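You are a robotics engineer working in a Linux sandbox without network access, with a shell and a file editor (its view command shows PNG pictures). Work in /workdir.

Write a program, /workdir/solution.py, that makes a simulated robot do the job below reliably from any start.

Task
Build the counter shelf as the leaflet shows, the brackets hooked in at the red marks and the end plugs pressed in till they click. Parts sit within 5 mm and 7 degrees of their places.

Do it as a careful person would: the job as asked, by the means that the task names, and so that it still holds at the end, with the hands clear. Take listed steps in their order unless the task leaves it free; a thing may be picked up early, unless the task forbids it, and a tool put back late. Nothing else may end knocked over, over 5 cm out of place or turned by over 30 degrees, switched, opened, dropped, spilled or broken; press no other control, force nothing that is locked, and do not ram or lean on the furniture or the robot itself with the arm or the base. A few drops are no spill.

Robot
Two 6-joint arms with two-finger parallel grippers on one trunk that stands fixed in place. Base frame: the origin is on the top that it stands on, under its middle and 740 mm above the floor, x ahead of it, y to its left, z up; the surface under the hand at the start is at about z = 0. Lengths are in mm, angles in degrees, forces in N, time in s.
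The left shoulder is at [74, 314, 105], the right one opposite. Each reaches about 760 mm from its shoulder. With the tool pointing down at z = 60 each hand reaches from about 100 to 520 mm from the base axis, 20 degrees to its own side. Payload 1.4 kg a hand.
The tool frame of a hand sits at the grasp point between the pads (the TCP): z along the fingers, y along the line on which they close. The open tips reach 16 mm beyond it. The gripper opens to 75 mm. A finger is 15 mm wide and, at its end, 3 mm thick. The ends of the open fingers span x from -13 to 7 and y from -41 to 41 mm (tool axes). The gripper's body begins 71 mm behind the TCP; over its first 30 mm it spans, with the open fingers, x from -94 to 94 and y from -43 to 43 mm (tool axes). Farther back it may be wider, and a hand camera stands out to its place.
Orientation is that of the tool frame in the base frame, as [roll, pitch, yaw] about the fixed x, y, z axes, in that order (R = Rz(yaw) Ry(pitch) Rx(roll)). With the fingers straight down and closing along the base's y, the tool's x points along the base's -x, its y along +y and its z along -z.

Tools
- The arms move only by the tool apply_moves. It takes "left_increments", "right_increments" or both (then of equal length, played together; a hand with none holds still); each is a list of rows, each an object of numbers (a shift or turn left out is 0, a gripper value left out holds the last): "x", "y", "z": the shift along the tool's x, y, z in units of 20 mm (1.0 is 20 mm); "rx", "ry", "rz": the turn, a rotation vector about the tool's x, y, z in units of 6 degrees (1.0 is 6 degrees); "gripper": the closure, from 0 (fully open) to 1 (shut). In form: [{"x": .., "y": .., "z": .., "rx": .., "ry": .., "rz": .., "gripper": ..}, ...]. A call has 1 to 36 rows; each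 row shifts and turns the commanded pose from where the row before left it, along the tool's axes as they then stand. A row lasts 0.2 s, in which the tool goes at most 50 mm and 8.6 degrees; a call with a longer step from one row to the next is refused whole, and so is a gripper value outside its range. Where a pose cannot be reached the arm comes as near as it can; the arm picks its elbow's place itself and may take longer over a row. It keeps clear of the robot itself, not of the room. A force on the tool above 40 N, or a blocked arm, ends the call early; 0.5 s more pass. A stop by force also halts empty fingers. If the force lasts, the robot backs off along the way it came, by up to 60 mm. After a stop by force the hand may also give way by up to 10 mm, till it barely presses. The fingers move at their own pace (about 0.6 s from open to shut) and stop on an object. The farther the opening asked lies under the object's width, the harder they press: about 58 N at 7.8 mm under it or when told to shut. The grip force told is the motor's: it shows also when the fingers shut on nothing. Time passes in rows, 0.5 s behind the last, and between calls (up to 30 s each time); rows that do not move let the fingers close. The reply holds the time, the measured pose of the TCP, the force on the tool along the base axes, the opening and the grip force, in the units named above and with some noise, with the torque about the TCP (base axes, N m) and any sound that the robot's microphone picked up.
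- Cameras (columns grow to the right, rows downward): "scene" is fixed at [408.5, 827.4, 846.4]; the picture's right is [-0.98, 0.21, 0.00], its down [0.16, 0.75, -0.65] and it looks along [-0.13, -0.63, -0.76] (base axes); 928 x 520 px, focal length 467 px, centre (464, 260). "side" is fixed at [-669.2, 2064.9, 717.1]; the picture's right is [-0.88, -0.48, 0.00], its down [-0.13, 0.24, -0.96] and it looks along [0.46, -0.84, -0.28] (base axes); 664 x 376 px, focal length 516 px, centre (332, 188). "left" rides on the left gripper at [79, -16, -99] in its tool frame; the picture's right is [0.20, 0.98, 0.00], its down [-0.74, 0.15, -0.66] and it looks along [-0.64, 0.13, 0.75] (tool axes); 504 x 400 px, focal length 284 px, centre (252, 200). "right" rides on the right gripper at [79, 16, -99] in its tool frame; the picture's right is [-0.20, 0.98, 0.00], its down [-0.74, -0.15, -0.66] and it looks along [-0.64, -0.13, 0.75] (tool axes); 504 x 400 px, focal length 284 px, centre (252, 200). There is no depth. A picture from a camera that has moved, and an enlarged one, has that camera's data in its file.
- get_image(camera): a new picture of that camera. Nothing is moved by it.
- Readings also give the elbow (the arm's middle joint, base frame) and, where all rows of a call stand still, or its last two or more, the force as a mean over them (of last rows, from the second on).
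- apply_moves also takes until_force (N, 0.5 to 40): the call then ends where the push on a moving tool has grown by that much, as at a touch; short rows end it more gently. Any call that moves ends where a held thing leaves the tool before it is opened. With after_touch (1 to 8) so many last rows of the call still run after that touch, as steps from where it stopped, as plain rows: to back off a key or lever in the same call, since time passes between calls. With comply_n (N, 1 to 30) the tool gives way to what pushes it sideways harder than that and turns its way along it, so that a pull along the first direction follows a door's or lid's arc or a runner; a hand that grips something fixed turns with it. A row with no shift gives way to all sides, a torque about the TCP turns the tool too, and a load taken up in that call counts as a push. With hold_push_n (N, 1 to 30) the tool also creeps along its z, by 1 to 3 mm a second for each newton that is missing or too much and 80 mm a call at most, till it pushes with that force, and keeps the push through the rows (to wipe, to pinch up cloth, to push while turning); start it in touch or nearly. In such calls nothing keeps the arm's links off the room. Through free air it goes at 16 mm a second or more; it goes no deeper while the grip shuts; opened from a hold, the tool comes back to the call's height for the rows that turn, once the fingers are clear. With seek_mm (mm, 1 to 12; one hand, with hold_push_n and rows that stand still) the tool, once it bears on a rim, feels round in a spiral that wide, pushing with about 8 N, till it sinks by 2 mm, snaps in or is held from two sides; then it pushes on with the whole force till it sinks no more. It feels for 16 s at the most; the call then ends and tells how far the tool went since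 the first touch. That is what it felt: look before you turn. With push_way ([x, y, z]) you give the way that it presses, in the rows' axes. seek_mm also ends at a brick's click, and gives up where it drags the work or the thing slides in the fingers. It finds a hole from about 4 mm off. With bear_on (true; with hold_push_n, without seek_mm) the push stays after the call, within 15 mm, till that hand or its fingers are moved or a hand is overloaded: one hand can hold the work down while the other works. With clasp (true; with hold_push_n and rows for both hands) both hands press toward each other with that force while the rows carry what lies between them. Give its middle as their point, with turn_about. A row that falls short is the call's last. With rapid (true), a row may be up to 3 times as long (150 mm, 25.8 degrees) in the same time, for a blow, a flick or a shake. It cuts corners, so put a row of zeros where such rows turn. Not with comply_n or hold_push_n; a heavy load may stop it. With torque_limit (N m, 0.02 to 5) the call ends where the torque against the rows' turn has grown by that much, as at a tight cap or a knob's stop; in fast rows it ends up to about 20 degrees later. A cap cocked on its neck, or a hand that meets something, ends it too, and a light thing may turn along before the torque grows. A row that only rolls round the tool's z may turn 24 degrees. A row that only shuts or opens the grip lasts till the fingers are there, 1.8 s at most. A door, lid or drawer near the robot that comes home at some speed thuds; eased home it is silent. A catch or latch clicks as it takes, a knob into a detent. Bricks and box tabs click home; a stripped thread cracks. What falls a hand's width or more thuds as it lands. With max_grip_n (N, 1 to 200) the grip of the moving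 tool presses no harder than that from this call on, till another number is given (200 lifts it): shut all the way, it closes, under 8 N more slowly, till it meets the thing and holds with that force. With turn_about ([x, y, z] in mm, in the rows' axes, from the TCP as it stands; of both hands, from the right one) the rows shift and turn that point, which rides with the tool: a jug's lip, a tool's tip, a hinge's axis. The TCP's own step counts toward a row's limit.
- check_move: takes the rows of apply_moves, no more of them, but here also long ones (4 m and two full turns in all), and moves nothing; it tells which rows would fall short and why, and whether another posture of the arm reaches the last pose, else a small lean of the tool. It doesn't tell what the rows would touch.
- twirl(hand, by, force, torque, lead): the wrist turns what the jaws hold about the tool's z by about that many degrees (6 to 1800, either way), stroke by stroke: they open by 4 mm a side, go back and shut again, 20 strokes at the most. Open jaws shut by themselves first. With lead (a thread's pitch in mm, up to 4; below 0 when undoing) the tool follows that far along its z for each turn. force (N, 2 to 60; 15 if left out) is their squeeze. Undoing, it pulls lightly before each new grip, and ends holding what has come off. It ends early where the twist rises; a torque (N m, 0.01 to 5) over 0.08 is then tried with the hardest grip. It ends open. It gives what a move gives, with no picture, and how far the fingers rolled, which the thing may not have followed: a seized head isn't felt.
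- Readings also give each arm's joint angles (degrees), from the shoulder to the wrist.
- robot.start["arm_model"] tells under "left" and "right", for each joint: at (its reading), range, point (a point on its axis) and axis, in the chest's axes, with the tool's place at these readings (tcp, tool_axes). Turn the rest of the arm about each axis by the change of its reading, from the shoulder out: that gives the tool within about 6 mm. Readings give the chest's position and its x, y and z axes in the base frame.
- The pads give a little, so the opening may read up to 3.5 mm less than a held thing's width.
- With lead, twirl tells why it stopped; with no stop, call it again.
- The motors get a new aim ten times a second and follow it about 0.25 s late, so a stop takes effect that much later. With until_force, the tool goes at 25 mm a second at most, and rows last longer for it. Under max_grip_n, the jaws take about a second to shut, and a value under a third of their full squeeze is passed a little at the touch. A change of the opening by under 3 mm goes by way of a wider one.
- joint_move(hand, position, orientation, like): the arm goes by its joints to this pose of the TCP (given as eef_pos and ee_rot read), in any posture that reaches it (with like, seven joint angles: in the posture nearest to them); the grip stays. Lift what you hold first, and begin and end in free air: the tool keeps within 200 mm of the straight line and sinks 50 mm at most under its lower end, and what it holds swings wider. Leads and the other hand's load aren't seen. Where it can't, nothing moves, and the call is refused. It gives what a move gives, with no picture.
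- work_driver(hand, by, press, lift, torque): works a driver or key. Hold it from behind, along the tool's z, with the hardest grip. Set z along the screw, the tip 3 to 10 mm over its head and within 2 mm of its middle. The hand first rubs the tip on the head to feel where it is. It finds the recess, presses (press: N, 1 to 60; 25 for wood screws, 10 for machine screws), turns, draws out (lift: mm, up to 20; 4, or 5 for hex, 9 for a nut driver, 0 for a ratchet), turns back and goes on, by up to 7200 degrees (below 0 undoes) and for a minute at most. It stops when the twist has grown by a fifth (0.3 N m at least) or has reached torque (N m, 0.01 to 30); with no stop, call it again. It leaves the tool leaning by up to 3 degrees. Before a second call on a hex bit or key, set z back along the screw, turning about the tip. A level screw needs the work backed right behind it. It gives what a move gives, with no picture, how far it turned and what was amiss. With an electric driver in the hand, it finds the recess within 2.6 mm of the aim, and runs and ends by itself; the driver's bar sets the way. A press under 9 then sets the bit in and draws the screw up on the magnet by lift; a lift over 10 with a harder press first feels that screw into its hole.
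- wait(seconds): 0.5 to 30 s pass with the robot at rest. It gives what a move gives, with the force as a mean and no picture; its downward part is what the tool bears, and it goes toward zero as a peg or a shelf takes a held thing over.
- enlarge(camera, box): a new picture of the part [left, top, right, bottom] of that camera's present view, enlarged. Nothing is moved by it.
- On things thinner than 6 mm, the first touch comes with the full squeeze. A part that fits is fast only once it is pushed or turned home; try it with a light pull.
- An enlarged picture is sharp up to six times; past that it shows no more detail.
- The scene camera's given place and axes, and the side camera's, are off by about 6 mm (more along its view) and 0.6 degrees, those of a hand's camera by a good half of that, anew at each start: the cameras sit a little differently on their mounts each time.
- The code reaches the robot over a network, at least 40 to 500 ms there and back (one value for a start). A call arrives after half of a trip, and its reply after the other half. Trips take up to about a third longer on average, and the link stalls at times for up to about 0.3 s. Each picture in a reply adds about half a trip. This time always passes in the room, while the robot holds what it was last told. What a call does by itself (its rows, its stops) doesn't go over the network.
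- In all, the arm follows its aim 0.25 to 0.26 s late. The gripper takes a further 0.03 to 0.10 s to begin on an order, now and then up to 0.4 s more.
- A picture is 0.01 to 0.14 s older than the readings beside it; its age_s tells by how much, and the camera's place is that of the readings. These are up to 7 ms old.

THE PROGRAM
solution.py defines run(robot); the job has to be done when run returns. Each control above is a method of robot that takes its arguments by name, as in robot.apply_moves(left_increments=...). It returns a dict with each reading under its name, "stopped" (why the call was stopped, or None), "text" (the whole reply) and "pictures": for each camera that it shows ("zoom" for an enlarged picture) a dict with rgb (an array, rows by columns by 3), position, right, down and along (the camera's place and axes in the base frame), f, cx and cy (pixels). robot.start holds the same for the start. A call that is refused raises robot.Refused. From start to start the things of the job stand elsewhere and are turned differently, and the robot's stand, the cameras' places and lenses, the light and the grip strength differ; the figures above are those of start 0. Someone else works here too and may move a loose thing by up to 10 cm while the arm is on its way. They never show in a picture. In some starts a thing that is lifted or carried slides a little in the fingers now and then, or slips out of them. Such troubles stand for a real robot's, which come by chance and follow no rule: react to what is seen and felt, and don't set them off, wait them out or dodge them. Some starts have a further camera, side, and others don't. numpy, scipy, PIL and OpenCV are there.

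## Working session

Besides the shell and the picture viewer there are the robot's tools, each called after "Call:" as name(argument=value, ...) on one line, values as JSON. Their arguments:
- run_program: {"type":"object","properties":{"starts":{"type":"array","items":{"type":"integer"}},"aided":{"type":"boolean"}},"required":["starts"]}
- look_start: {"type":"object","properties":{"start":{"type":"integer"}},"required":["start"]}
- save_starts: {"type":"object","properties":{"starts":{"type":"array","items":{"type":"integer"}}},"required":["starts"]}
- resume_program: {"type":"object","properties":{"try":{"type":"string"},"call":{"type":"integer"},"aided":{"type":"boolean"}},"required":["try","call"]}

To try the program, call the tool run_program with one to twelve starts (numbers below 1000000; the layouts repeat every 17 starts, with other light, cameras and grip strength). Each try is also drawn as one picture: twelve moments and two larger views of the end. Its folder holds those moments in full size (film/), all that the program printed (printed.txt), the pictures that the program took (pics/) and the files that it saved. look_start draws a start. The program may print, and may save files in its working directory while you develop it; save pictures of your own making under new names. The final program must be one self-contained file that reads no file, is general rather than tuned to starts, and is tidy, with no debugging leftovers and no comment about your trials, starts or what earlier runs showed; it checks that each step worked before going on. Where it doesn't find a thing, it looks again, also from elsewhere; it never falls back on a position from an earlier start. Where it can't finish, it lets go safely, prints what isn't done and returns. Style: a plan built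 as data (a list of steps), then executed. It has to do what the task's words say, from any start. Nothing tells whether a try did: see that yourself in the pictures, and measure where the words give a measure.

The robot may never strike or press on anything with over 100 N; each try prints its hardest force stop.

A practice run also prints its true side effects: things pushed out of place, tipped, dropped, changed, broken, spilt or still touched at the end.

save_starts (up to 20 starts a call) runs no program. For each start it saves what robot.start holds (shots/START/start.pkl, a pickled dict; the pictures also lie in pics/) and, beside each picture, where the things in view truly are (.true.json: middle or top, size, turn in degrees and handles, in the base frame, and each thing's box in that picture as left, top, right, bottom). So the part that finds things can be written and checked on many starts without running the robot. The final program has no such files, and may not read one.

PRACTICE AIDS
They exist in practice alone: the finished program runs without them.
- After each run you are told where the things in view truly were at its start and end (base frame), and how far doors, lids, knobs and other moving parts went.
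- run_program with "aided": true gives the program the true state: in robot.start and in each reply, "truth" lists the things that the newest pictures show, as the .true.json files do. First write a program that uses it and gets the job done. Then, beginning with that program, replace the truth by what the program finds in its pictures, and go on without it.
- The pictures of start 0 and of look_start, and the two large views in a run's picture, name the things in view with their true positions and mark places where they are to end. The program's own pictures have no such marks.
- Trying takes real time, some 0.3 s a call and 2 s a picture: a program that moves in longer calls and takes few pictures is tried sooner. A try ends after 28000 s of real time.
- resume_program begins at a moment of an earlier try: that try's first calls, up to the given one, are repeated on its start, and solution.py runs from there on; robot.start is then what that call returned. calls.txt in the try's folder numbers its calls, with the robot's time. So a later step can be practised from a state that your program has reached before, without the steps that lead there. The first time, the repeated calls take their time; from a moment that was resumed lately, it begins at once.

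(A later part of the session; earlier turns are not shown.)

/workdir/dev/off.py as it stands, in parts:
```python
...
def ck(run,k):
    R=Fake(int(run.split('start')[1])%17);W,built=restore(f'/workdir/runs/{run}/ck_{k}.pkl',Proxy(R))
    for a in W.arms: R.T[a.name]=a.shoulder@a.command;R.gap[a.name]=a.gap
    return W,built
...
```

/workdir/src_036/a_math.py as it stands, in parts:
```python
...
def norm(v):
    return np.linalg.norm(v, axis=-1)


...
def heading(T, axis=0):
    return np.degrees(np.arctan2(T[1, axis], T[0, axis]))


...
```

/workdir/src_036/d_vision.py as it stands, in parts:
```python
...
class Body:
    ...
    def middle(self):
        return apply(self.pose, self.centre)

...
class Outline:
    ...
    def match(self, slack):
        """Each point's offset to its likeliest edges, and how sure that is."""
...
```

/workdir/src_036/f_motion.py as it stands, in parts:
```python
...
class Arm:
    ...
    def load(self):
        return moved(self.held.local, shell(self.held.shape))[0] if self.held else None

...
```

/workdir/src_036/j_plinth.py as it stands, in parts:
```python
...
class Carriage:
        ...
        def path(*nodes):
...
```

View /workdir/runs/036_start177/film.png

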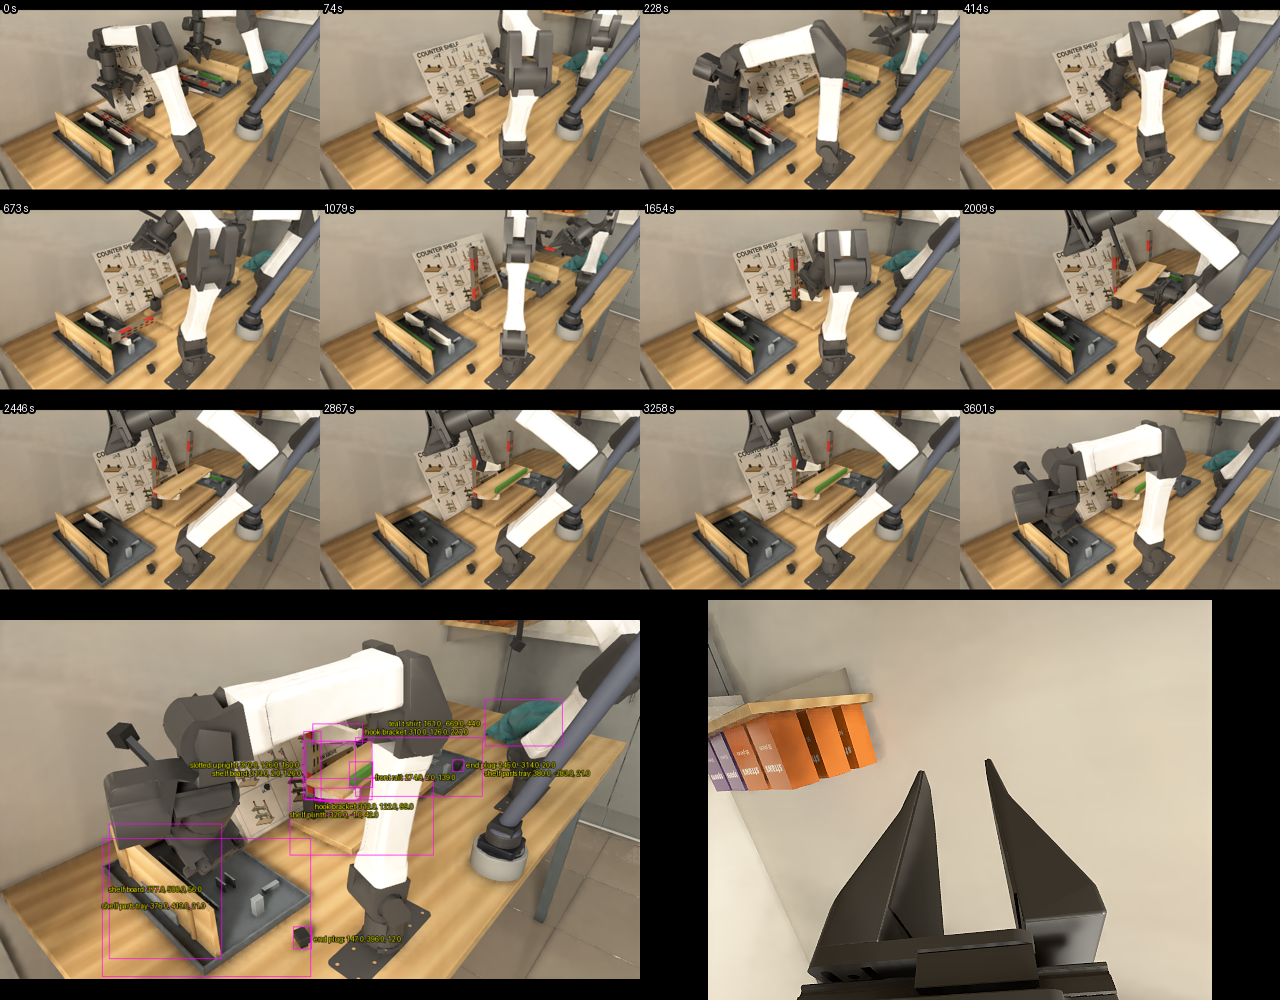

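```bash
cd /workdir && export OMP_NUM_THREADS=1 && cat dev/off.py | head -40; cat > dev/t41.py <<'E'
import sys;sys.path.insert(0,'/workdir/dev')
from off import *
W,built=ck('036_start177',1)[:2]
for b in W.things: print(b.name,b.middle.round(),round(float(heading(b.pose))))
E
python3 dev/t41.py; python3 -c "
import json
for t in json.load(open('/workdir/shots/truth7.json')): print(t['name'],t.get('centre'),t.get('yaw'))"; grep -h " tray .* tray" runs/03[3-6]_start*/log.txt | cut -c1-110 | head -120
```

```text
# offline: exec this, then W,built=ck('024_start7',0)
import os;os.makedirs('/tmp/off',exist_ok=True);os.chdir('/tmp/off')
exec(open('/workdir/dev/h.py').read())
sys.path.insert(0,'/workdir/dev');from fake import Fake
def ck(run,k):
    R=Fake(int(run.split('start')[1])%17);W,built=restore(f'/workdir/runs/{run}/ck_{k}.pkl',Proxy(R))
    for a in W.arms: R.T[a.name]=a.shoulder@a.command;R.gap[a.name]=a.gap
    return W,built
def setq(a,q):
    a.linkage.angles=q-a.linkage.errors;a.linkage.displace(a.linkage.errors,0)
def hold(W,a,part,G,gap):
    part.parent=a.hand;part.local=inv(G);a.held=part;a.gap=gap;a.shut=True
    for f,s in zip(a.fingers,(-1,1)): f.local=shift(y=s*gap/2)
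def blind(W):
    P=prog;R=W.robot.r
    P.World.digest=lambda s,e,v,wanted=(),**k:list(wanted);P.Fitting.miss=lambda s,k:np.zeros(3)
    def so(leg,part,f=P.shut_on): R.w=float(leg.grasp.width);f(leg,part)
    P.shut_on=so;P.View.__init__=lambda s,p,c:(P.Lens.__init__(s,p,c),setattr(s,'rgb',np.zeros((2,2,3))))[0]
def quiet(on=False): prog.note=(lambda *a:print(*map(fmt,a))) if on else (lambda *a:None)
left tray [396. 408.  21.] -89
upright [392. 327.  33.] -89
board [392. 490.  56.] -178
right tray [ 303. -288.   21.] -89
upright [ 295. -212.   25.] -90
board [ 307. -367.   60.] 1
leaflet [487.  64. 133.] -89
plinth [298.   2.  37.] -89
rail [413. 433.  23.] 2
rail [425. 431.  24.] 2
bracket [329. 381.  33.] -89
bracket [ 440. -264.   36.] -90
plug [161. 392.  13.] 161
bracket [481. 383.  33.] -89
shelf plinth [296.0, 70.0, 35.0] -90.0
slotted upright [381.0, 330.0, 28.0] -90.0
hook bracket [313.0, 383.0, 35.0] -90.0
hook bracket [468.0, 383.0, 35.0] -90.0
shelf board [381.0, 490.0, 56.0] -180.0
front rail [401.0, 433.0, 24.0] 0.0
slotted upright [379.0, -201.0, 28.0] -90.0
hook bracket [353.0, -127.0, 7.0] -30.0
hook bracket [466.0, -254.0, 35.0] -90.0
shelf board [379.0, -361.0, 56.0] 0.0
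front rail [399.0, -304.0, 24.0] 0.0
end plug [147.0, 396.0, 12.0] 160.0
end plug [244.0, -308.0, 20.0] -90.0
shelf parts tray [379.0, -279.0, 21.0] -90.0
shelf parts tray [381.0, 408.0, 21.0] -90.0
counter shelf leaflet [512.0, 70.0, 133.0] -90.0
   18 c15 tray left tray [375.1 516.8 20.5] -89.83 0.08 [0.8 1.0 0.8 1.0 0.0 0.0]
   18 c15 tray left tray [211.6 516.8 20.5] -91.47 0.03 [0.5 1.0 0.2 0.0 0.0 0.0]
   18 c15 tray right tray [376.8 -164.2 20.5] -88.85 0.20 [0.5 1.0 0.8 1.0 0.9 1.0]
   25 c18 tray left tray [378.1 497.2 20.5] -84.73 0.08 [0.5 1.0 0.8 1.0 0.7 1.0]
  848 c580   pic227 left 0.0s  MISS right tray MISS left tray MISS plinth
  848 c581   pic228 right 0.0s  MISS right tray MISS left tray MISS plinth
 1144 c823   pic337 left 0.0s  MISS right tray MISS left tray MISS plinth
 1144 c824   pic338 right 0.0s  MISS right tray MISS left tray MISS plinth
 1573 c1170   pic476 left 0.0s  MISS right tray MISS left tray MISS plinth
 1573 c1171   pic477 right 0.0s  MISS right tray MISS left tray MISS plinth
   24 c17 tray left tray [385.4 413.0 20.5] -90.39 0.17 [0.6 1.0 0.9 1.0 0.7 1.0]
   24 c17 tray right tray [350.7 -252.1 20.5] -118.77 0.00 [0.0 0.0 0.0 0.0 0.0 0.0]
   24 c17 tray right tray [554.7 -60.3 20.5] -92.97 0.00 [0.0 0.0 0.0 0.0 0.0 0.0]
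   32 c20 tray right tray [384.3 -262.3 20.5] -88.93 0.21 [0.5 1.0 0.7 1.0 0.8 1.0]
  910 c614   pic237 left 0.0s  MISS left tray MISS right tray MISS plinth
  910 c615   pic238 right 0.0s  MISS left tray MISS right tray MISS plinth
 1198 c831   pic326 left 0.0s  MISS left tray MISS right tray MISS plinth
 1336 c952   pic380 left 0.0s  MISS left tray MISS right tray MISS plinth
 1708 c1232   pic492 right 0.0s  MISS left tray MISS right tray MISS plinth
 1816 c1332   pic539 left 0.0s  MISS left tray MISS right tray MISS plinth
 1816 c1333   pic540 right 0.0s  MISS left tray MISS right tray MISS plinth
 2128 c1583   pic642 left 0.0s  MISS left tray MISS right tray MISS plinth
 2128 c1584   pic643 right 0.0s  MISS left tray MISS right tray MISS plinth
   26 c17 tray left tray [377.2 414.7 20.5] -90.08 0.19 [0.5 1.0 0.9 1.0 0.7 1.0]
   26 c17 tray right tray [338.9 -185.9 20.5] -56.71 0.02 [0.1 0.0 0.0 0.0 0.0 0.0]
   26 c17 tray right tray [501.9 -68.2 20.5] -75.36 0.02 [0.3 0.0 0.0 0.0 0.0 0.0]
   35 c20 tray right tray [380.6 -265.7 20.5] -89.68 0.16 [0.6 1.0 0.6 1.0 0.7 1.0]
 1230 c798   pic321 left 0.0s  MISS left tray MISS right tray MISS plinth
 1230 c799   pic322 right 0.0s  MISS left tray MISS right tray MISS plinth
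 1656 c1136   pic473 left 0.0s  MISS left tray MISS right tray MISS plinth
 1656 c1137   pic474 right 0.0s  MISS left tray MISS right tray MISS plinth
   25 c17 tray left tray [347.8 364.3 20.5] -123.78 0.03 [0.2 0.0 0.1 0.0 0.0 0.0]
   25 c17 tray left tray [543.7 381.4 20.5] -57.06 0.02 [0.1 0.0 0.1 0.0 0.0 0.0]
   25 c17 tray right tray [379.9 -315.5 20.5] -92.03 0.16 [0.6 1.0 0.8 1.0 0.7 1.0]
   32 c20 tray left tray [386.0 354.8 20.5] -96.53 0.07 [0.4 0.0 0.7 1.0 0.7 1.0]
 1278 c892   pic344 left 0.0s  MISS right tray MISS left tray MISS plinth
 1278 c893   pic345 right 0.0s  MISS right tray MISS left tray MISS plinth
 1384 c963   pic370 left 0.0s  MISS right tray MISS left tray MISS plinth
 1384 c964   pic371 right 0.0s  MISS right tray MISS left tray MISS plinth
   24 c17 tray left tray [389.1 410.7 20.5] -92.24 0.14 [0.5 1.0 0.8 1.0 0.9 1.0]
   24 c17 tray right tray [604.6 58.3 20.5] -56.77 0.02 [0.3 0.0 0.1 0.0 0.0 0.0]
   24 c17 tray right tray [512.5 -151.4 20.5] -116.41 0.02 [0.0 0.0 0.1 0.0 0.0 0.0]
   30 c20 tray right tray [380.7 -271.5 20.5] -91.06 0.11 [0.5 1.0 0.7 1.0 0.8 1.0]
 1169 c884   pic379 left 0.0s  MISS left tray MISS right tray MISS plinth
 1459 c1113   pic474 left 0.1s upr0.7 rai1.0 MISS left tray MISS right tray MISS plinth
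 1459 c1114   pic475 right 0.0s  MISS left tray MISS right tray MISS plinth
 1814 c1430   pic621 left 0.0s  MISS left tray MISS right tray MISS plinth
 1814 c1431   pic622 right 0.0s  MISS left tray MISS right tray MISS plinth
 1961 c1480   pic644 left 0.0s  MISS left tray MISS right tray MISS plinth
 1961 c1481   pic645 right 0.0s  MISS left tray MISS right tray MISS plinth
 2088 c1529   pic667 left 0.0s  MISS left tray MISS right tray MISS plinth
 2088 c1530   pic668 right 0.0s  MISS left tray MISS right tray MISS plinth
 2220 c1577   pic690 left 0.0s  MISS left tray MISS right tray MISS plinth
 2220 c1578   pic691 right 0.0s  MISS left tray MISS right tray MISS plinth
   25 c17 tray left tray [386.4 404.1 20.5] -89.60 0.26 [0.6 1.0 0.9 1.0 0.7 1.0]
   25 c17 tray right tray [300.0 -142.3 20.5] -112.96 0.02 [0.0 0.0 0.0 0.0 0.0 0.0]
   25 c17 tray right tray [223.5 -176.0 20.5] -56.88 0.01 [0.0 0.0 0.0 0.0 0.0 0.0]
   33 c20 tray right tray [383.1 -262.4 20.5] -88.60 0.19 [0.6 1.0 0.7 1.0 0.7 1.0]
 1210 c797   pic282 left 0.0s  MISS left tray MISS right tray MISS plinth
 1210 c798   pic283 right 0.0s  MISS left tray MISS right tray MISS plinth
 1330 c871   pic295 left 0.0s  MISS left tray MISS right tray MISS plinth
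 1330 c872   pic296 right 0.0s  MISS left tray MISS right tray MISS plinth
 1521 c928   pic321 left 0.0s  MISS left tray MISS right tray MISS plinth
 1521 c929   pic322 right 0.0s  MISS left tray MISS right tray MISS plinth
 1715 c986   pic347 left 0.0s  MISS left tray MISS right tray MISS plinth
 1715 c987   pic348 right 0.0s  MISS left tray MISS right tray MISS plinth
 1926 c1040   pic372 left 0.0s  MISS left tray MISS right tray MISS plinth
 1926 c1041   pic373 right 0.0s  MISS left tray MISS right tray MISS plinth
 2161 c1098   pic398 left 0.0s  MISS left tray MISS right tray MISS plinth
 2161 c1099   pic399 right 0.0s  MISS left tray MISS right tray MISS plinth
 2247 c1128   pic411 left 0.0s  MISS left tray MISS right tray MISS plinth
 2247 c1129   pic412 right 0.0s  MISS left tray MISS right tray MISS plinth
   24 c17 tray left tray [376.2 358.3 20.5] -89.67 0.20 [0.7 1.0 0.8 1.0 0.8 1.0]
   24 c17 tray right tray [435.2 -167.7 20.5] -116.54 0.01 [0.3 0.0 0.1 0.0 0.0 0.0]
   24 c17 tray right tray [328.4 -405.2 20.5] -125.14 0.00 [0.0 0.0 0.0 0.0 0.0 0.0]
   31 c20 tray right tray [367.1 -347.0 20.5] -96.38 0.15 [0.6 1.0 0.9 1.0 0.8 1.0]
  471 c264   pic66 left 0.0s  MISS left tray MISS right tray MISS plinth
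  471 c265   pic67 right 0.0s  MISS left tray MISS right tray MISS plinth
  523 c294   pic74 left 0.0s  MISS left tray MISS right tray MISS plinth
  523 c295   pic75 right 0.0s  MISS left tray MISS right tray MISS plinth
  577 c324   pic82 left 0.0s  MISS left tray MISS right tray MISS plinth
  577 c325   pic83 right 0.0s  MISS left tray MISS right tray MISS plinth
  641 c360   pic94 left 0.0s  MISS left tray MISS right tray MISS plinth
  641 c361   pic95 right 0.0s  MISS left tray MISS right tray MISS plinth
  730 c407   pic107 right 0.0s  MISS left tray MISS right tray MISS plinth
  754 c421   pic112 right 0.0s  MISS left tray MISS right tray MISS plinth
 1065 c694   pic251 left 0.0s  MISS left tray MISS right tray MISS plinth
 1158 c805   pic323 left 0.0s  MISS left tray MISS right tray MISS plinth
 1286 c951   pic416 left 0.0s  MISS left tray MISS right tray MISS plinth
 1404 c1090   pic504 left 0.0s  MISS left tray MISS right tray MISS plinth
 1502 c1206   pic575 left 0.0s  MISS left tray MISS right tray MISS plinth
 1704 c1375   pic653 left 0.0s  MISS left tray MISS right tray MISS plinth
 1816 c1478   pic713 left 0.0s  MISS left tray MISS right tray MISS plinth
 1942 c1592   pic776 left 0.0s  MISS left tray MISS right tray MISS plinth
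 2063 c1710   pic843 left 0.0s  MISS left tray MISS right tray MISS plinth
 2285 c1910   pic942 left 0.0s  MISS left tray MISS right tray MISS plinth
   26 c17 tray left tray [392.0 320.8 20.5] -91.10 0.08 [0.5 1.0 0.8 1.0 0.9 1.0]
   26 c17 tray right tray [518.0 -201.8 20.5] -118.46 0.02 [0.0 0.0 0.0 0.0 0.0 0.0]
   26 c17 tray right tray [462.0 -170.1 20.5] -69.24 0.02 [0.2 0.0 0.1 0.0 0.0 0.0]
   34 c20 tray right tray [390.0 -367.9 20.5] -88.06 0.11 [0.5 1.0 0.6 1.0 0.9 1.0]
  479 c230   pic49 left 0.0s  MISS left tray MISS right tray MISS plinth
  479 c231   pic50 right 0.0s  MISS left tray MISS right tray MISS plinth
  484 c234   pic52 left 0.0s  MISS left tray MISS right tray MISS plinth
  484 c235   pic53 right 0.0s  MISS left tray MISS right tray MISS plinth
 1155 c727   pic287 left 0.0s  MISS left tray MISS right tray MISS plinth
 1155 c728   pic288 right 0.0s  MISS left tray MISS right tray MISS plinth
 1434 c907   pic342 left 0.0s  MISS left tray MISS right tray MISS plinth
 1434 c908   pic343 right 0.0s  MISS left tray MISS right tray MISS plinth
 1741 c1091   pic393 left 0.0s  MISS left tray MISS right tray MISS plinth
 1741 c1092   pic394 right 0.0s  MISS left tray MISS right tray MISS plinth
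   19 c15 tray left tray [583.5 93.2 20.5] -113.83 0.04 [0.7 1.0 0.1 0.0 0.0 0.0]
   19 c15 tray left tray [347.8 172.3 20.5] -106.11 0.03 [0.3 0.0 0.1 0.0 0.0 0.0]
   19 c15 tray right tray [328.1 -369.1 20.5] -90.16 0.12 [0.5 1.0 0.8 1.0 0.8 1.0]
   29 c18 tray left tray [331.3 305.4 20.5] -90.48 0.15 [0.6 1.0 0.7 1.0 0.8 1.0]
  318 c143   pic29 left 0.0s  MISS right tray MISS left tray MISS plinth
  318 c144   pic30 right 0.0s  MISS right tray MISS left tray MISS plinth
  323 c147   pic32 left 0.0s  MISS right tray MISS left tray MISS plinth
  323 c148   pic33 right 0.0s  MISS right tray MISS left tray MISS plinth
  328 c151   pic35 left 0.0s  MISS right tray MISS left tray MISS plinth
  328 c152   pic36 right 0.0s  MISS right tray MISS left tray MISS plinth
```

```bash
cd /workdir && cat > dev/t42.py <<'E'
import glob,re,json,numpy as np
for f in sorted(glob.glob('/workdir/runs/03[0-6]_start*/log.txt')):
    s=int(f.split('start')[1].split('/')[0]);tr=[t['centre'] for t in json.load(open(f'/workdir/shots/truth{s%17}.json')) if 'tray' in t['name']]
    for l in open(f):
        m=re.match(r'\s*(\d+) c(\d+) tray (\w+) tray \[(.*?)\] (\S+) (\S+) \[(.*)\]',l)
        if m:
            v=np.array(m[7].split(),float);p=np.array(m[4].split(),float)
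            if v[3] and v[5] and v[::2].mean()>0.5:
                e=min(np.linalg.norm(p[:2]-t[:2]) for t in np.array(tr))
                if e>25 or not v[1] or float(m[6])<0.09: print(f[14:27],m[2],m[3],round(e),m[6],v)
E
python3 dev/t42.py; sed -n 230,394p src/g_xsurvey.py
```

```text
030_start105/ 17 left 20 0.05 [0.5 1.  0.9 1.  0.9 1. ]
030_start114/ 18 right 18 0.06 [0.5 1.  0.8 1.  0.8 1. ]
030_start116/ 20 right 5 0.06 [0.5 2.  0.7 2.  0.7 1. ]
031_start14/l 17 right 13 0.07 [0.6 1.  0.8 1.  0.7 1. ]
031_start2/lo 20 right 9 0.08 [0.6 1.  0.8 1.  0.8 1. ]
031_start4/lo 19 right 20 0.09 [0.4 0.  0.6 1.  0.9 1. ]
031_start5/lo 20 right 6 0.08 [0.6 1.  0.7 1.  0.8 1. ]
031_start6/lo 17 left 31 0.18 [0.7 1.  0.9 1.  0.7 1. ]
031_start9/lo 15 right 11 0.08 [0.6 1.  0.8 1.  0.8 1. ]
032_start19/l 17 right 5 0.07 [0.5 1.  0.8 1.  0.9 1. ]
032_start25/l 18 right 2 0.07 [0.6 1.  0.7 1.  0.9 1. ]
032_start31/l 21 left 30 0.00 [0.4 0.  0.5 1.  0.7 1. ]
033_start119/ 18 left 11 0.08 [0.5 1.  0.8 1.  0.7 1. ]
033_start122/ 20 left 6 0.07 [0.4 0.  0.7 1.  0.7 1. ]
033_start132/ 17 left 13 0.08 [0.5 1.  0.8 1.  0.9 1. ]
034_start141/ 17 left 35 0.05 [0.5 1.  0.8 1.  0.9 1. ]
034_start141/ 20 right 1 0.08 [0.5 1.  0.7 1.  0.8 1. ]
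034_start143/ 20 right 4 0.07 [0.6 1.  0.7 1.  0.9 1. ]
034_start151/ 18 right 7 0.11 [0.4 0.  0.8 1.  1.  1. ]
034_start152/ 20 right 6 0.09 [0.4 0.  0.7 1.  0.7 1. ]
036_start173/ 20 right 39 0.06 [0.5 1.  0.7 1.  0.9 1. ]
036_start175/ 20 right 38 0.05 [0.6 1.  0.7 1.  0.9 1. ]
036_start176/ 17 right 9 0.07 [0.6 1.  0.8 1.  0.9 1. ]
036_start176/ 20 left 21 0.06 [0.4 0.  0.6 1.  0.8 1. ]
036_start177/ 17 right 127 0.07 [0.3 0.  0.6 1.  0.7 1. ]
036_start179/ 15 left 2 0.10 [0.4 0.  0.7 1.  0.8 1. ]
036_start182/ 18 left 4 0.07 [0.3 0.  0.6 1.  0.8 1. ]
        self.world, self.lost, self.shots, self.hunches, self.checked = world, world.lost, [], [], []
        self.closely, self.reach, self.dark = vain % 2, 1.4 ** vain, 1.0
        self.points = grid(range(60, 631, 30), range(-720, 781, 30), 20)
        self.points[:, 2] += self.levels(self.points)
        self.covered, self.round = np.zeros(len(self.points)), 0

    def missing(self):
        return [kind for kind, stock in STOCK.items() if len(self.world.find(kind)) < stock.count]

    def scatter(self, point):
        """How far a part may well bounce and roll that falls from a point."""
        return max(110, 50 + 0.3 * point[2]) * self.reach

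    def likelihood(self, points, kinds):
        """How likely it is that a missing thing of these kinds lies at each of some points. A tray brings half the kit."""
        def around(middle, x, y):
            return np.exp(-0.5 * (((points - middle)[:, :2] / (x, y)) ** 4).sum(1))

        world = self.world
        zones = [np.array(STOCK[kind].zone)[:, :2] for kind in kinds if STOCK[kind].zone]
        value = 0.01 + sum(2 * around((*zone.mean(0), 0), *np.ptp(zone, axis=0) / 2.5) for zone in zones)
        trays = [b.middle for b in world.things if b.name in TRAYS]
        for tray in trays:
            own = collections.Counter(b.name for b in world.things if norm(b.origin - tray) <= norm(b.origin - trays).min())
            lacking = any(own[kind] < STOCK[kind].count / 2 for kind in kinds if not STOCK[kind].zone)
            value += around(tray - (15, 0, 0), 260, 200) * (1 if lacking and not self.lost else 0.08)
        for b in [b for b in self.lost if b.name in kinds]:
            fall = b.middle if b.anchor is None else apply(b.anchor, b.centre)
            value += around(b.middle, 110, 110) + 2 * around(fall, *[self.scatter(fall)] * 2)
        return value * (world.room.shape.depth(points) > 0 if world.find("leaflet") else 1)

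    def worth(self):
        """What a look at each point of the table is worth now."""
        return self.likelihood(self.points, self.missing()) * (0.02 + np.exp(-1.5 * self.covered)) * self.dark

    def shoot(self, eye, spot=None, width=None):
        world = self.world
        view = world.view(eye, spot, width)
        for body in [b for b in world.things if b.name not in FIXTURES and b.parent is None]:
            world.belief.loosen(body, (0.35, 0.15))
        world.digest(eye, view, wide=True)
        if eye is not world:
            view.camera = Body(eye.name, parent=eye.camera)
            world.belief.loosen(view.camera, (0.1, 0.02))
            world.belief.attach(view.camera, None)
        self.covered += view.sight(self.points, screens(world.scenery(eye)))
        self.shots.append(Shot(view, [b for b in world.scenery(eye) if b not in world.things]))
        alike = [shot for shot in self.shots if (shot.view.camera is world.camera) == (eye is world)]
        if len(alike) > (4 if eye is world else 11):
            self.discard(alike[0])

    def discard(self, shot):
        self.shots.remove(shot)
        if shot.view.camera is not self.world.camera:
            self.world.belief.forget(shot.view.camera)

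    def richest(self, worth, radius):
        """The point around which most is to be gained."""
        return max(self.points[np.argsort(-worth)[:200:2]], key=lambda point: worth @ (norm(self.points - point) < radius))

    def look_from_afar(self):
        """Enlarges the part of the scene camera's view that is worth most."""
        world = self.world
        worth = self.worth() * (world.lens.sight(self.points, screens(world.scenery(world))) > 0)
        self.shoot(world, self.richest(worth, 220), 400)

    def send_camera(self, points, worth):
        """Brings the camera of a free hand to where it sees most of some points. Gives that arm, or None."""
        choices = [c for arm in self.world.arms if not arm.held for c in self.world.lookouts(arm, points, worth)]
        choices = sorted((c for c in choices if c[0] > 0), key=lambda c: -c[0])
        return next((arm for _, arm, q in choices if self.world.send_to(arm, [q])), None)

    def look_from_near(self):
        arm = self.send_camera(self.points, self.worth())
        if arm and self.closely:
            for _ in range(2):
                worth = self.worth() * arm.lens.sight(self.points, screens(self.world.scenery(arm)))
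                self.shoot(arm, self.richest(worth, 90), 170)
            self.dark = 0.25 + self.tinted(self.points, GREY)
        elif arm:
            self.shoot(arm)

    def check(self, middle):
        """Looks closely at a spot where a thing seems to lie."""
        world, points = self.world, middle + grid((-12, 12), (-12, 12), 12)
        self.checked.append(middle)
        arm = self.send_camera(points, np.ones(4))
        if arm:
            self.shoot(arm, middle, 250)
        if world.lens.sight(points, screens(world.scenery(world))).all():
            self.shoot(world, middle, 300)

    def verdict(self, body, shots):
        """How well the shots bear a thing out, with and without the edges of known things, and from how many places."""
        results = []
        for fresh in (True, False):
            outlines = [Outline(shot.view, body, screens(self.world.things + shot.robot), fresh=fresh) for shot in shots]
            outlines = [o for o in outlines if o.weight.sum() > 2]
            for outline in outlines:
                outline.collect(5)
            outlines = sorted(outlines, key=lambda o: support([o]))[len(outlines) // 4:]
            results.append((support(outlines), len({tuple(o.view.camera.pose[:3, 3] // 30) for o in outlines if support([o]) > 0.45})))
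        return min(results)

    def levels(self, points):
        """The height of the surface that bears a thing at each of some points."""
        heights = np.zeros(len(points))
        for body in sorted(self.world.things, key=lambda b: b.middle[2]):
            corners = apply(body.pose, body.shape.pieces[0][0])
            if np.ptp(corners[:, 2]) < 25 and body.shape.radius > 150 and body.name != "upright":
                top, planes = np.sort(corners[:, 2])[4:].mean(), solids([body])[0]
                inside = (planes[abs(planes[:, 2]) < 0.3] @ (np.c_[points[:, :2], points[:, :2] * 0] + (0, 0, top, 1)).T).max(0) < 0
                heights[inside & ((top < 25) | (RANDOM.random(len(points)) < 0.4))] = top
        return heights

    def tinted(self, points, colour):
        """How far the shots agree that points have a colour."""
        tint = shown = 0
        for shot in self.shots:
            value, shows = shot.tint(points, colour)
            tint, shown = tint + value * shows, shown + shows
        return (tint + 0.1) / (shown + 0.5)

    def bareness(self, points):
        """How far some points have bare wood around them, from 0 to 1."""
        ground = grid(range(0, 700, 10), range(-800, 900, 10), 0)
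        ground[:, 2] = self.levels(ground)
        wood = cv2.blur(self.tinted(ground, WOOD).reshape(70, -1), (9, 9))
        rows, columns = np.clip((points[:, :2] + (5, 805)) // 10, 0, (69, 169)).astype(int).T
        return np.clip((wood[rows, columns] - 0.18) / 0.25, 0, 1)

    def guesses(self, kind, spots=None):
        """Poses in which a thing may lie, anywhere or around some spots, drawn where the shots show its colour."""
        stock, shape, poses = STOCK[kind], SHAPES[kind], np.array(rests(kind))
        for shot in self.shots:
            shot.screen(self.world.things)
        count = (6 if kind != "plinth" else 12) * stock.tries
        if stock.zone:
            places, rest = RANDOM.uniform(*stock.zone, (count, 3)), np.zeros(count, int)
            yaws, places[:, 2] = places[:, 2].copy(), 0
            spin = Rotation.from_euler("z", yaws[:, None], degrees=True)
            odds = np.prod([self.tinted(places + spin.apply(probe), GREY) ** 2 for probe in stock.probes], 0)
        else:
            odds = self.likelihood(self.points, [kind]) * np.where(self.covered > 0, 1, 0.4 * bool(self.lost))
            if spots is None:
                places = RANDOM.choice(self.points, count, p=odds / odds.sum()) + RANDOM.uniform(-15, 15, (count, 3))
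            else:
                places = RANDOM.choice(spots, stock.tries) + RANDOM.normal(0, 0.25 * shape.radius, (stock.tries, 3))
            count = len(places)
            yaws, places[:, 2] = RANDOM.uniform(0, 360, count), self.levels(places)
            rest = RANDOM.integers(len(poses), size=count) * ((kind != "plug") | (RANDOM.random(count) < 0.4))
            odds = self.tinted(places + (poses[:, :3, :3] @ shape.centre + poses[:, :3, 3])[rest], shape.skin_colour[0]) ** 5
            odds *= 1 + 6 * self.bareness(places)
        k = np.argsort(RANDOM.exponential(size=count) / odds)[:stock.tries]
        T = spun(poses[rest[k]], np.column_stack([places[k], np.zeros((len(k), 2)), yaws[k]]), shape.centre)
        return np.vstack([T, self.tumbled(kind, T[:6000])]) if not stock.zone and (self.lost or self.round > 3) else T

    def tumbled(self, kind, T):
        """Poses in which a part may have fallen to rest on other things, around some others. A long one keeps its heading."""
        shape, world, count = SHAPES[kind], self.world, len(T)
        middles, T = T[:, :3, :3] @ shape.centre + T[:, :3, 3], T.copy()
        T[::2] = spun(T[::2], RANDOM.normal(0, (0, 0, 0, 60, 60, 60), (len(T[::2]), 6)), shape.centre)
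        anchors = [b.anchor for b in self.lost if b.name == kind and b.anchor is not None and shape.radius > 100]
        for k, anchor in enumerate(anchors):
            own = slice(k, 2 * count // 3, len(anchors))
```

```bash
cd /workdir && for f in runs/03[3-6]_start*/log.txt; do echo -n "$(echo $f | cut -c6-17) "; grep -m1 SURVEY $f | cut -c12-80; done | grep -v "missing \[\]"; cat src/h_grasps.py | sed -n 1,290p
```

```text
036_start177 URVEY rounds 10 missing ['bracket', 'plug'] cpu 237.79
# ---------------------------------------------------------------------------
# Grasps: how a part can be held, and which holds suit a place
# ---------------------------------------------------------------------------

SPARE, BACK, LIFT = 18.0, 34.0, 40.0    # the extra opening, and how far the hand stands off and lifts
ASIDE = 20.0                            # the cost of having to lay a part down somehow and start afresh
# pose: the tool in the part's frame; firmness: up to 1; rough: whether the part settles between the pads as it will;
# entry: the tool before the fingers shut; gape: more opening, for a finger that slides in under the part
Grasp = collections.namedtuple("Grasp", "pose width firmness rough entry gape", defaults=[1, False, None, 0])


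def flush_grasps(kind):
    """The holds with both pads flat on the part."""
    shape = SHAPES[kind]
    pad = grid(range(-29, 8, 2), 1, range(-15, 16, 2))
    pad = pad[TIPS[1].depth(pad) < 0]
    body = np.vstack([shell(PALM), grouped(np.array([[79, 0, -100, 30.0], [-44, 0, -120, 35]]))])
    for axis, width, points in PARTS[kind].grips:
        closing, across = np.eye(3)[axis], np.eye(3)[(axis + 1) % 3]
        G = np.array([frame(point, rot(angle * closing) @ across, flip * closing) @ shift(z=-6)
                      for point in points for angle in range(0, 360, 5 if kind in ("plug", "board") else 10) for flip in (1, -1)])
        fingers = np.vstack([moved(shift(y=s * (width / 2 + 1.5)), shell(TIPS[s]))[0] for s in (-1, 1)])
        for T in G[(clearance(body, G, shape.planes) > 6) & (clearance(fingers, G, shape.planes) > 0.5)]:
            spots = [apply(T, pad * (1, s * (width / 2 - 0.7), 1)) for s in (-1, 1)]
            spots = min((p[shape.depth(p) < 0] for p in spots), key=len)
            if len(spots) >= 12:
                lever = norm(np.cross(spots.mean(0) - shape.centre, closing))
                yield T, width, min(1, len(spots) / 80) ** 0.5 - lever * PARTS[kind].weight / 400, False, T, 0


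def pinches(kind, up):
    """Rough holds from above on a part that lies flat."""
    for (axis, width, middle, height), flip, twist, lean, rock in itertools.product(
            PARTS[kind].flats, (1, -1), (0, -10, 10), range(-45, 46, 15), range(-24, 25, 8)):
        T = frame(middle, -up, rot(twist * up) @ np.multiply(flip, axis)) @ turn(x=rock) @ turn(y=lean) @ shift(z=-12)
        lowest = (apply(T, grid((-7, 7), (-width / 2 - SPARE / 2 - 3, width / 2 + SPARE / 2 + 3), 16)) @ up).min()
        overlap = height * np.cos(np.radians(rock)) - 1 - width * np.sin(np.radians(abs(rock)))
        if overlap > 4.5 and up @ (middle - SHAPES[kind].centre) > -1:
            T = shift(*up * (up @ middle + 4 - height / 2 - lowest)) @ T
            yield T, width, overlap / 12 - 0.7 - (abs(lean) + 2 * abs(twist) + width) / 150, True, T, 0


def scoops(up):
    """Rough holds on a board that lies flat: one finger slides in under a long edge, and lifts it on shutting."""
    for x, side, swing, pitch, flip in itertools.product(range(-72, 73, 18), (1, -1), range(-36, 37, 12), (14, 19, 25, 32), (1, -1)):
        edge, inward = np.array([x, 48 * side, BOARD / 2]), rot(swing * up) @ (0, -side, 0)
        steep = frame(edge - up * (BOARD / 2 + 0.6) - inward * (4 + abs(swing) / 8), inward - np.tan(np.radians(pitch)) * up, flip * up)
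        firmness = -0.1 - abs(x) / 200 - abs(swing) / 100
        yield frame(edge, inward, flip * up) @ shift(z=-5), BOARD, firmness, True, steep @ shift(y=37.5 * flip, z=-16), 75


@functools.cache
def grasps(kind, up=None):
    """The holds on a kind of part, as arrays; with the rough ones if it lies flat with this direction of its own up."""
    rough = [*pinches(kind, np.array(up)), *(scoops(np.array(up)) if kind == "board" else ())] if up else []
    return Grasp(*map(np.array, zip(*flush_grasps(kind), *rough)))


def flat_side(part):
    """The direction of its own that a part has up if it lies flat, else None."""
    thin = np.ptp(part.shape.corners, axis=0).argmin()
    return tuple(np.sign(part.pose[2, thin]) * np.eye(3)[thin]) if abs(part.pose[2, thin]) > 0.85 and part.parent is None else None


def holds_on(part):
    return grasps(part.name, flat_side(part) if part.name in ("bracket", "board", "rail") else None)


def some(holds, index):
    return Grasp(*(values[index] for values in holds))


def ease(arm, holds, stations, blockers, swerve=0):
    """For each hold, how easy the hardest station is, from 0 (impossible) to 1.

    A station is (the part's pose, the extra opening, how far the hand stands back); swerve: the degrees by which a joint may
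    fall short as the hand backs away.
    """
    q = np.array([arm.posture(T @ holds.pose @ shift(z=-back)) for T, _, back in stations])
    slack = (arm.leeway(q) + [[swerve * back / BACK] for _, _, back in stations]).min(0)
    room = np.where(slack > 2.5, 25.0, 0)
    for postures, (_, spare, back) in zip(q, stations):
        for width in np.unique(holds.width):
            part = np.nonzero((room > 1) & (holds.width == width))[0]
            if len(part):
                here = arm.room(postures[part], blockers, min(75, width + spare))
                room[part] = np.minimum(room[part], here - (2 if back == BACK else 0))
    easy = 0.65 * np.minimum(1, np.sqrt(abs(room) / 12)) + 0.35 * np.minimum(1, slack / 14)
    return np.where(room > 1, easy * np.minimum(1, slack / 8), 0)


def stretch(arm, tools):
    """What it costs to have the hand far out, or close to the other shoulder."""
    out = norm(tools[..., :2, 3] - arm.shoulder[:2, 3])
    near = norm(tools[..., :3, 3] - 166 * tools[..., :3, 2] - arm.other.shoulder[:3, 3])
    return np.clip((out - 480) / 100, 0, 1.5) + np.clip((290 - near) / 80, 0, 2)


def grip_stations(T, spare=SPARE):
    return [(T, spare, back) for back in (0, BACK / 2, BACK)]


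def way_in(kind, place):
    """The part's poses on its way to its place."""
    return [place @ shift(*offset) for offset, _, _ in PARTS[kind].way]


def lift_stations(T, spare=SPARE):
    return grip_stations(T, spare) + [(T, 0, 0), (shift(z=LIFT) @ T, 0, 0)]


def pick_ease(arm, holds, part, give=0):
    """For each hold: how easy it is to take, the tool's pose for that in the part's frame, and the extra opening.

    In a tight place the fingers open less, or come askew and let the part turn as they shut; give: the mm by which
    they may brush a tray.
    """
    trays = [b for b in arm.world.things if b.name in TRAYS]
    blockers = np.vstack([arm.world.blockers(arm, [part, *trays, *arm.other.bodies]), solids(trays) + (0, 0, 0, give)])
    best, entries, spares = np.zeros(len(holds.pose)), holds.entry.copy(), np.full(len(holds.pose), SPARE)
    hinges = unit(np.cross(part.pose[2, :3], holds.pose[:, :3, 1]))
    for tilt, spare in ((0, SPARE), (0, 11), (0, 7), (10, 14), (-10, 14), (20, 16), (-20, 16), (30, SPARE), (-30, SPARE)):
        if best.max() < 0.6 and (not tilt or PARTS[part.name].weight < 1):
            poses = spun(holds.entry, np.c_[0 * hinges, tilt * hinges], np.zeros(3))
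            easy = ease(arm, holds._replace(pose=poses, width=holds.width + holds.gape), lift_stations(part.pose, spare), blockers)
            easy *= (1 - abs(tilt) / 50 - (SPARE - spare) ** 2 / 300) * ~(holds.rough & bool(tilt))
            better = easy > best
            best[better], entries[better], spares[better] = easy[better], poses[better], spare
    return best, entries, spares + holds.gape


def place_ease(arm, holds, kind, place, without, give=0):
    """For each of the part's equal turns, and each hold."""
    blockers = arm.world.blockers(arm, [*without, *arm.other.bodies]) + (0, 0, 0, give)
    places = [place @ turn(z=angle) for angle in PARTS[kind].turns]
    return np.array([ease(arm, holds, [(W, 0, 0) for W in way_in(kind, T)] + grip_stations(T), blockers, 4 + give) for T in places]) * ~holds.rough


def cost_of(easy):
    return np.where(easy > 0, 1 - easy, np.inf)


def cheapest(costs, count):
    """The indices of a varied lot of low costs."""
    order = np.argsort(costs + 0.35 * RANDOM.random(len(costs)))
    return order[np.isfinite(costs[order])][:count]


class Meetings:
    """Ways to pass a part from hand to hand in the air."""

    def __init__(self, world, part, holds):
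        self.world, self.part, self.holds = world, part, holds
        self.blockers = solids([world.table, world.room, world.guard] + [b for b in world.things if b is not part])
        T = frame(RANDOM.uniform((120, -220, 170), (400, 220, 440), (5000, 3)), *RANDOM.standard_normal((2, 5000, 3)))
        T = T @ shift(*-part.centre)
        self.places = T[clearance(shell(part.shape), T, self.blockers, 60) > 55][:2000]

    def reach(self, arm, index):
        return np.array([arm.leeway(arm.posture(self.places @ G)) for G in self.holds.pose[index]])

    def rate(self, arm, own, others):
        """For the arm's holds against the other arm's: how well the two go together, from 0 to 1."""
        holds, common = self.holds, (self.reach(arm, own) > 10) * 1.0 @ (self.reach(arm.other, others) > 10).T
        room = np.zeros(common.shape)
        for row, k in enumerate(own):
            hand = solids(arm.hand_at(holds.pose[k], holds.width[k] + SPARE) + arm.hand_at(holds.pose[k], holds.width[k])[2:])
            for width in np.unique(holds.width[others]):
                alike = (common[row] > 1) & (holds.width[others] == width)
                balls, G = arm.other.hand_balls(width + SPARE), holds.pose[others[alike]]
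                room[row, alike] = clearance(balls, G, hand)
        return np.where(room > 7, 0.7 * np.sqrt(abs(room) / 25) + 0.3 * np.minimum(1, common / 25), 0)

    def place(self, arm, own, other):
        """Where the part can be while the arm and the other one have these holds, or None."""
        pair, holds = ((arm, own), (arm.other, other)), self.holds
        slack = np.minimum(*(self.reach(a, [k])[0] for a, k in pair))
        for T in self.places[cheapest(cost_of((slack > 7) * np.minimum(slack / 25, 1)) + self.places[:, 2, 3] / 500, 25)]:
            postures = [a.posture(np.array([T @ holds.pose[k] @ shift(z=-b) for b in (0, BACK / 2, BACK, BACK + 15)])) for a, k in pair]
            if all(a.leeway(q).min() > 4 and a.room(q, self.blockers, holds.width[k] + SPARE).min() > 22
                   and a.apart(q, a.other.ghost(p[0], holds.width[j]), holds.width[k] + SPARE).min() > 6
                   and a.room(q, solids([Body("part", self.part.shape, T)]), hand=False).min() > 15
                   for (a, k), (_, j), q, p in zip(pair, pair[::-1], postures, postures[::-1])):
                return T


# A leg of a part's journey: the arm takes it with a grasp, where it lies (at is None), from the other hand, or after
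# it has been put down; entry and spare: the tool's pose and the extra opening before the fingers shut
Leg = collections.namedtuple("Leg", "arm grasp entry spare at rests", defaults=[SPARE, None, False])
# taking: the cost of the first leg alone; place: where the part goes, in the turn that suits; None to set it aside
Trip = collections.namedtuple("Trip", "cost taking part legs place", defaults=[(), None])


class Journey:
    """Finds the best way to bring a part to a place: directly, by putting it down once, or from hand to hand."""

    def __init__(self, world, part, place):
        self.world, self.part, self.place = world, part, place
        holds, holder = holds_on(part), world.holder(part)
        if holder:
            own = (inv(part.local), holder.gap + 0.5, 1, holder.rough, inv(part.local), 0)
            holds = Grasp(*(np.concatenate([[value], rest]) for value, rest in zip(own, holds)))
        self.holds, self.starts, self.ends, self.turns, self.entries = holds, {}, {}, {}, {}
        give = np.clip(world.setbacks - 2, 0, 4)
        for arm in world.arms:
            if holder:
                self.starts[arm] = cost_of((np.arange(len(holds.pose)) == 0) * (arm is holder))
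                self.entries[arm] = holds.pose, 0 * holds.width + SPARE
            else:
                taking, entries, spares = pick_ease(arm, holds, part, give)
                askew = norm(rotvec(np.linalg.solve(entries, holds.pose)))
                eyes = (part.pose @ entries @ shift(z=-BACK) @ arm.camera.local)[:, :3, 3]
                blind = hidden(part.middle, eyes, screens([b for b in world.things if b is not part]))
                self.starts[arm] = cost_of(taking) + self.drawbacks(arm, part.pose) + askew / 25 + 15 * blind / part.shape.radius
                self.entries[arm] = entries, spares
            turns = np.array(PARTS[part.name].turns)
            costs = 1.5 * cost_of(place_ease(arm, holds, part.name, place, [part], give / 2))
            costs += [self.drawbacks(arm, place @ turn(z=angle)) for angle in turns]
            self.ends[arm], self.turns[arm] = costs.min(0), turns[costs.argmin(0)]

    def drawbacks(self, arm, T):
        """What each hold costs on the part at a pose; more if it is like one with which this step went wrong."""
        holds, mishaps = self.holds, [leg.grasp.pose for leg in self.world.mishaps if leg.arm is arm]
        blame = sum(0.2 + 0.7 * np.exp(-(abs(holds.pose - G) * (1, 1, 1, 0.02)).sum((1, 2)) ** 2) for G in mishaps)
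        return 0.7 * (1 - holds.firmness) + stretch(arm, T @ holds.pose) + blame + 0.08 * RANDOM.random(len(holds.pose))

    def meetings(self):
        return Meetings(self.world, self.part, self.holds)

    def direct(self, arm):
        cost = self.starts[arm] + self.ends[arm]
        yield cost.min(), [(arm, cost.argmin())]

    def by_table(self, arm):
        """Only a plug stands well on the table."""
        first = cheapest(self.starts[arm], 12)
        if self.part.name != "plug" or not len(first):
            return
        places = np.array([shift(x, y, 10) @ turn(z=a) for x, y, a in RANDOM.uniform((120, -500, 0), (420, 550, 360), (800, 3))])
        others = solids([self.world.room] + [b for b in self.world.things if b is not self.part])
        places = places[(clearance(shell(self.part.shape), places, others, 30) > 28) & (self.world.beyond(places[:, :3, 3]) < -60)]

        def there(hand, index, costs):
            holds = some(self.holds, np.tile(index, len(places)))
            holds = holds._replace(pose=np.repeat(places, len(index), 0) @ holds.pose)
            easy = ease(hand, holds, lift_stations(np.eye(4)), self.world.blockers(hand, [self.part, *hand.other.bodies]))
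            return (cost_of(easy) + stretch(hand, holds.pose)).reshape(len(places), -1) + costs[index]

        before = there(arm, first, self.starts[arm])
        for taker in self.world.arms:
            last = cheapest(self.ends[taker] + cost_of(self.holds.pose[:, 2, 2] < -0.55), 16)
            if len(last):
                after = there(taker, last, self.ends[taker])
                k = (before.min(1) + after.min(1)).argmin()
                yield before[k].min() + after[k].min() + 0.3, [(arm, first[before[k].argmin()]), (taker, last[after[k].argmin()], places[k], True)]

    def across(self, arm):
        first, last = cheapest(self.starts[arm], 30), cheapest(self.ends[arm.other], 50)
        if len(first) and len(last):
            cost = self.starts[arm][first, None] + self.ends[arm.other][last] + cost_of(self.meetings.rate(arm, first, last)) + 1
            for i, j in zip(*np.unravel_index(cheapest(cost.ravel(), 12), cost.shape)):
                at = self.meetings.place(arm, first[i], last[j])
                if at is not None:
                    yield cost[i, j], [(arm, first[i]), (arm.other, last[j], at)]
                    return

    def there_and_back(self, arm):
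        first, last = cheapest(self.starts[arm], 20), cheapest(self.ends[arm], 20)
        if len(first) and len(last):
            weakness = 0.5 * (1 - self.holds.firmness) + cost_of(~self.holds.rough)
            middle = cheapest(0.6 * weakness, 200)
            before, after = (cost_of(self.meetings.rate(arm, own, middle)) + costs[own, None]
                             for own, costs in ((first, self.starts[arm]), (last, self.ends[arm])))
            cost = before.min(0) + after.min(0) + weakness[middle] + 2
            for m in cheapest(cost, 12):
                i, j = first[before[:, m].argmin()], last[after[:, m].argmin()]
                at = [self.meetings.place(arm, k, middle[m]) for k in (i, j)]
                if at[0] is not None and at[1] is not None:
                    yield cost[m], [(arm, i), (arm.other, middle[m], at[0]), (arm, j, at[1])]
                    return

    def aside(self, arm):
        if np.isfinite(list(self.ends.values())).any():
            yield self.starts[arm].min() + ASIDE, [(arm, self.starts[arm].argmin())]

    def best(self):
        """The cheapest trip; its cost is infinite if there is none."""
        cost, legs = np.inf, None
        for way, enough in ((self.direct, 1.4), (self.by_table, 1.8), (self.across, 2.9), (self.there_and_back, ASIDE), (self.aside, np.inf)):
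```

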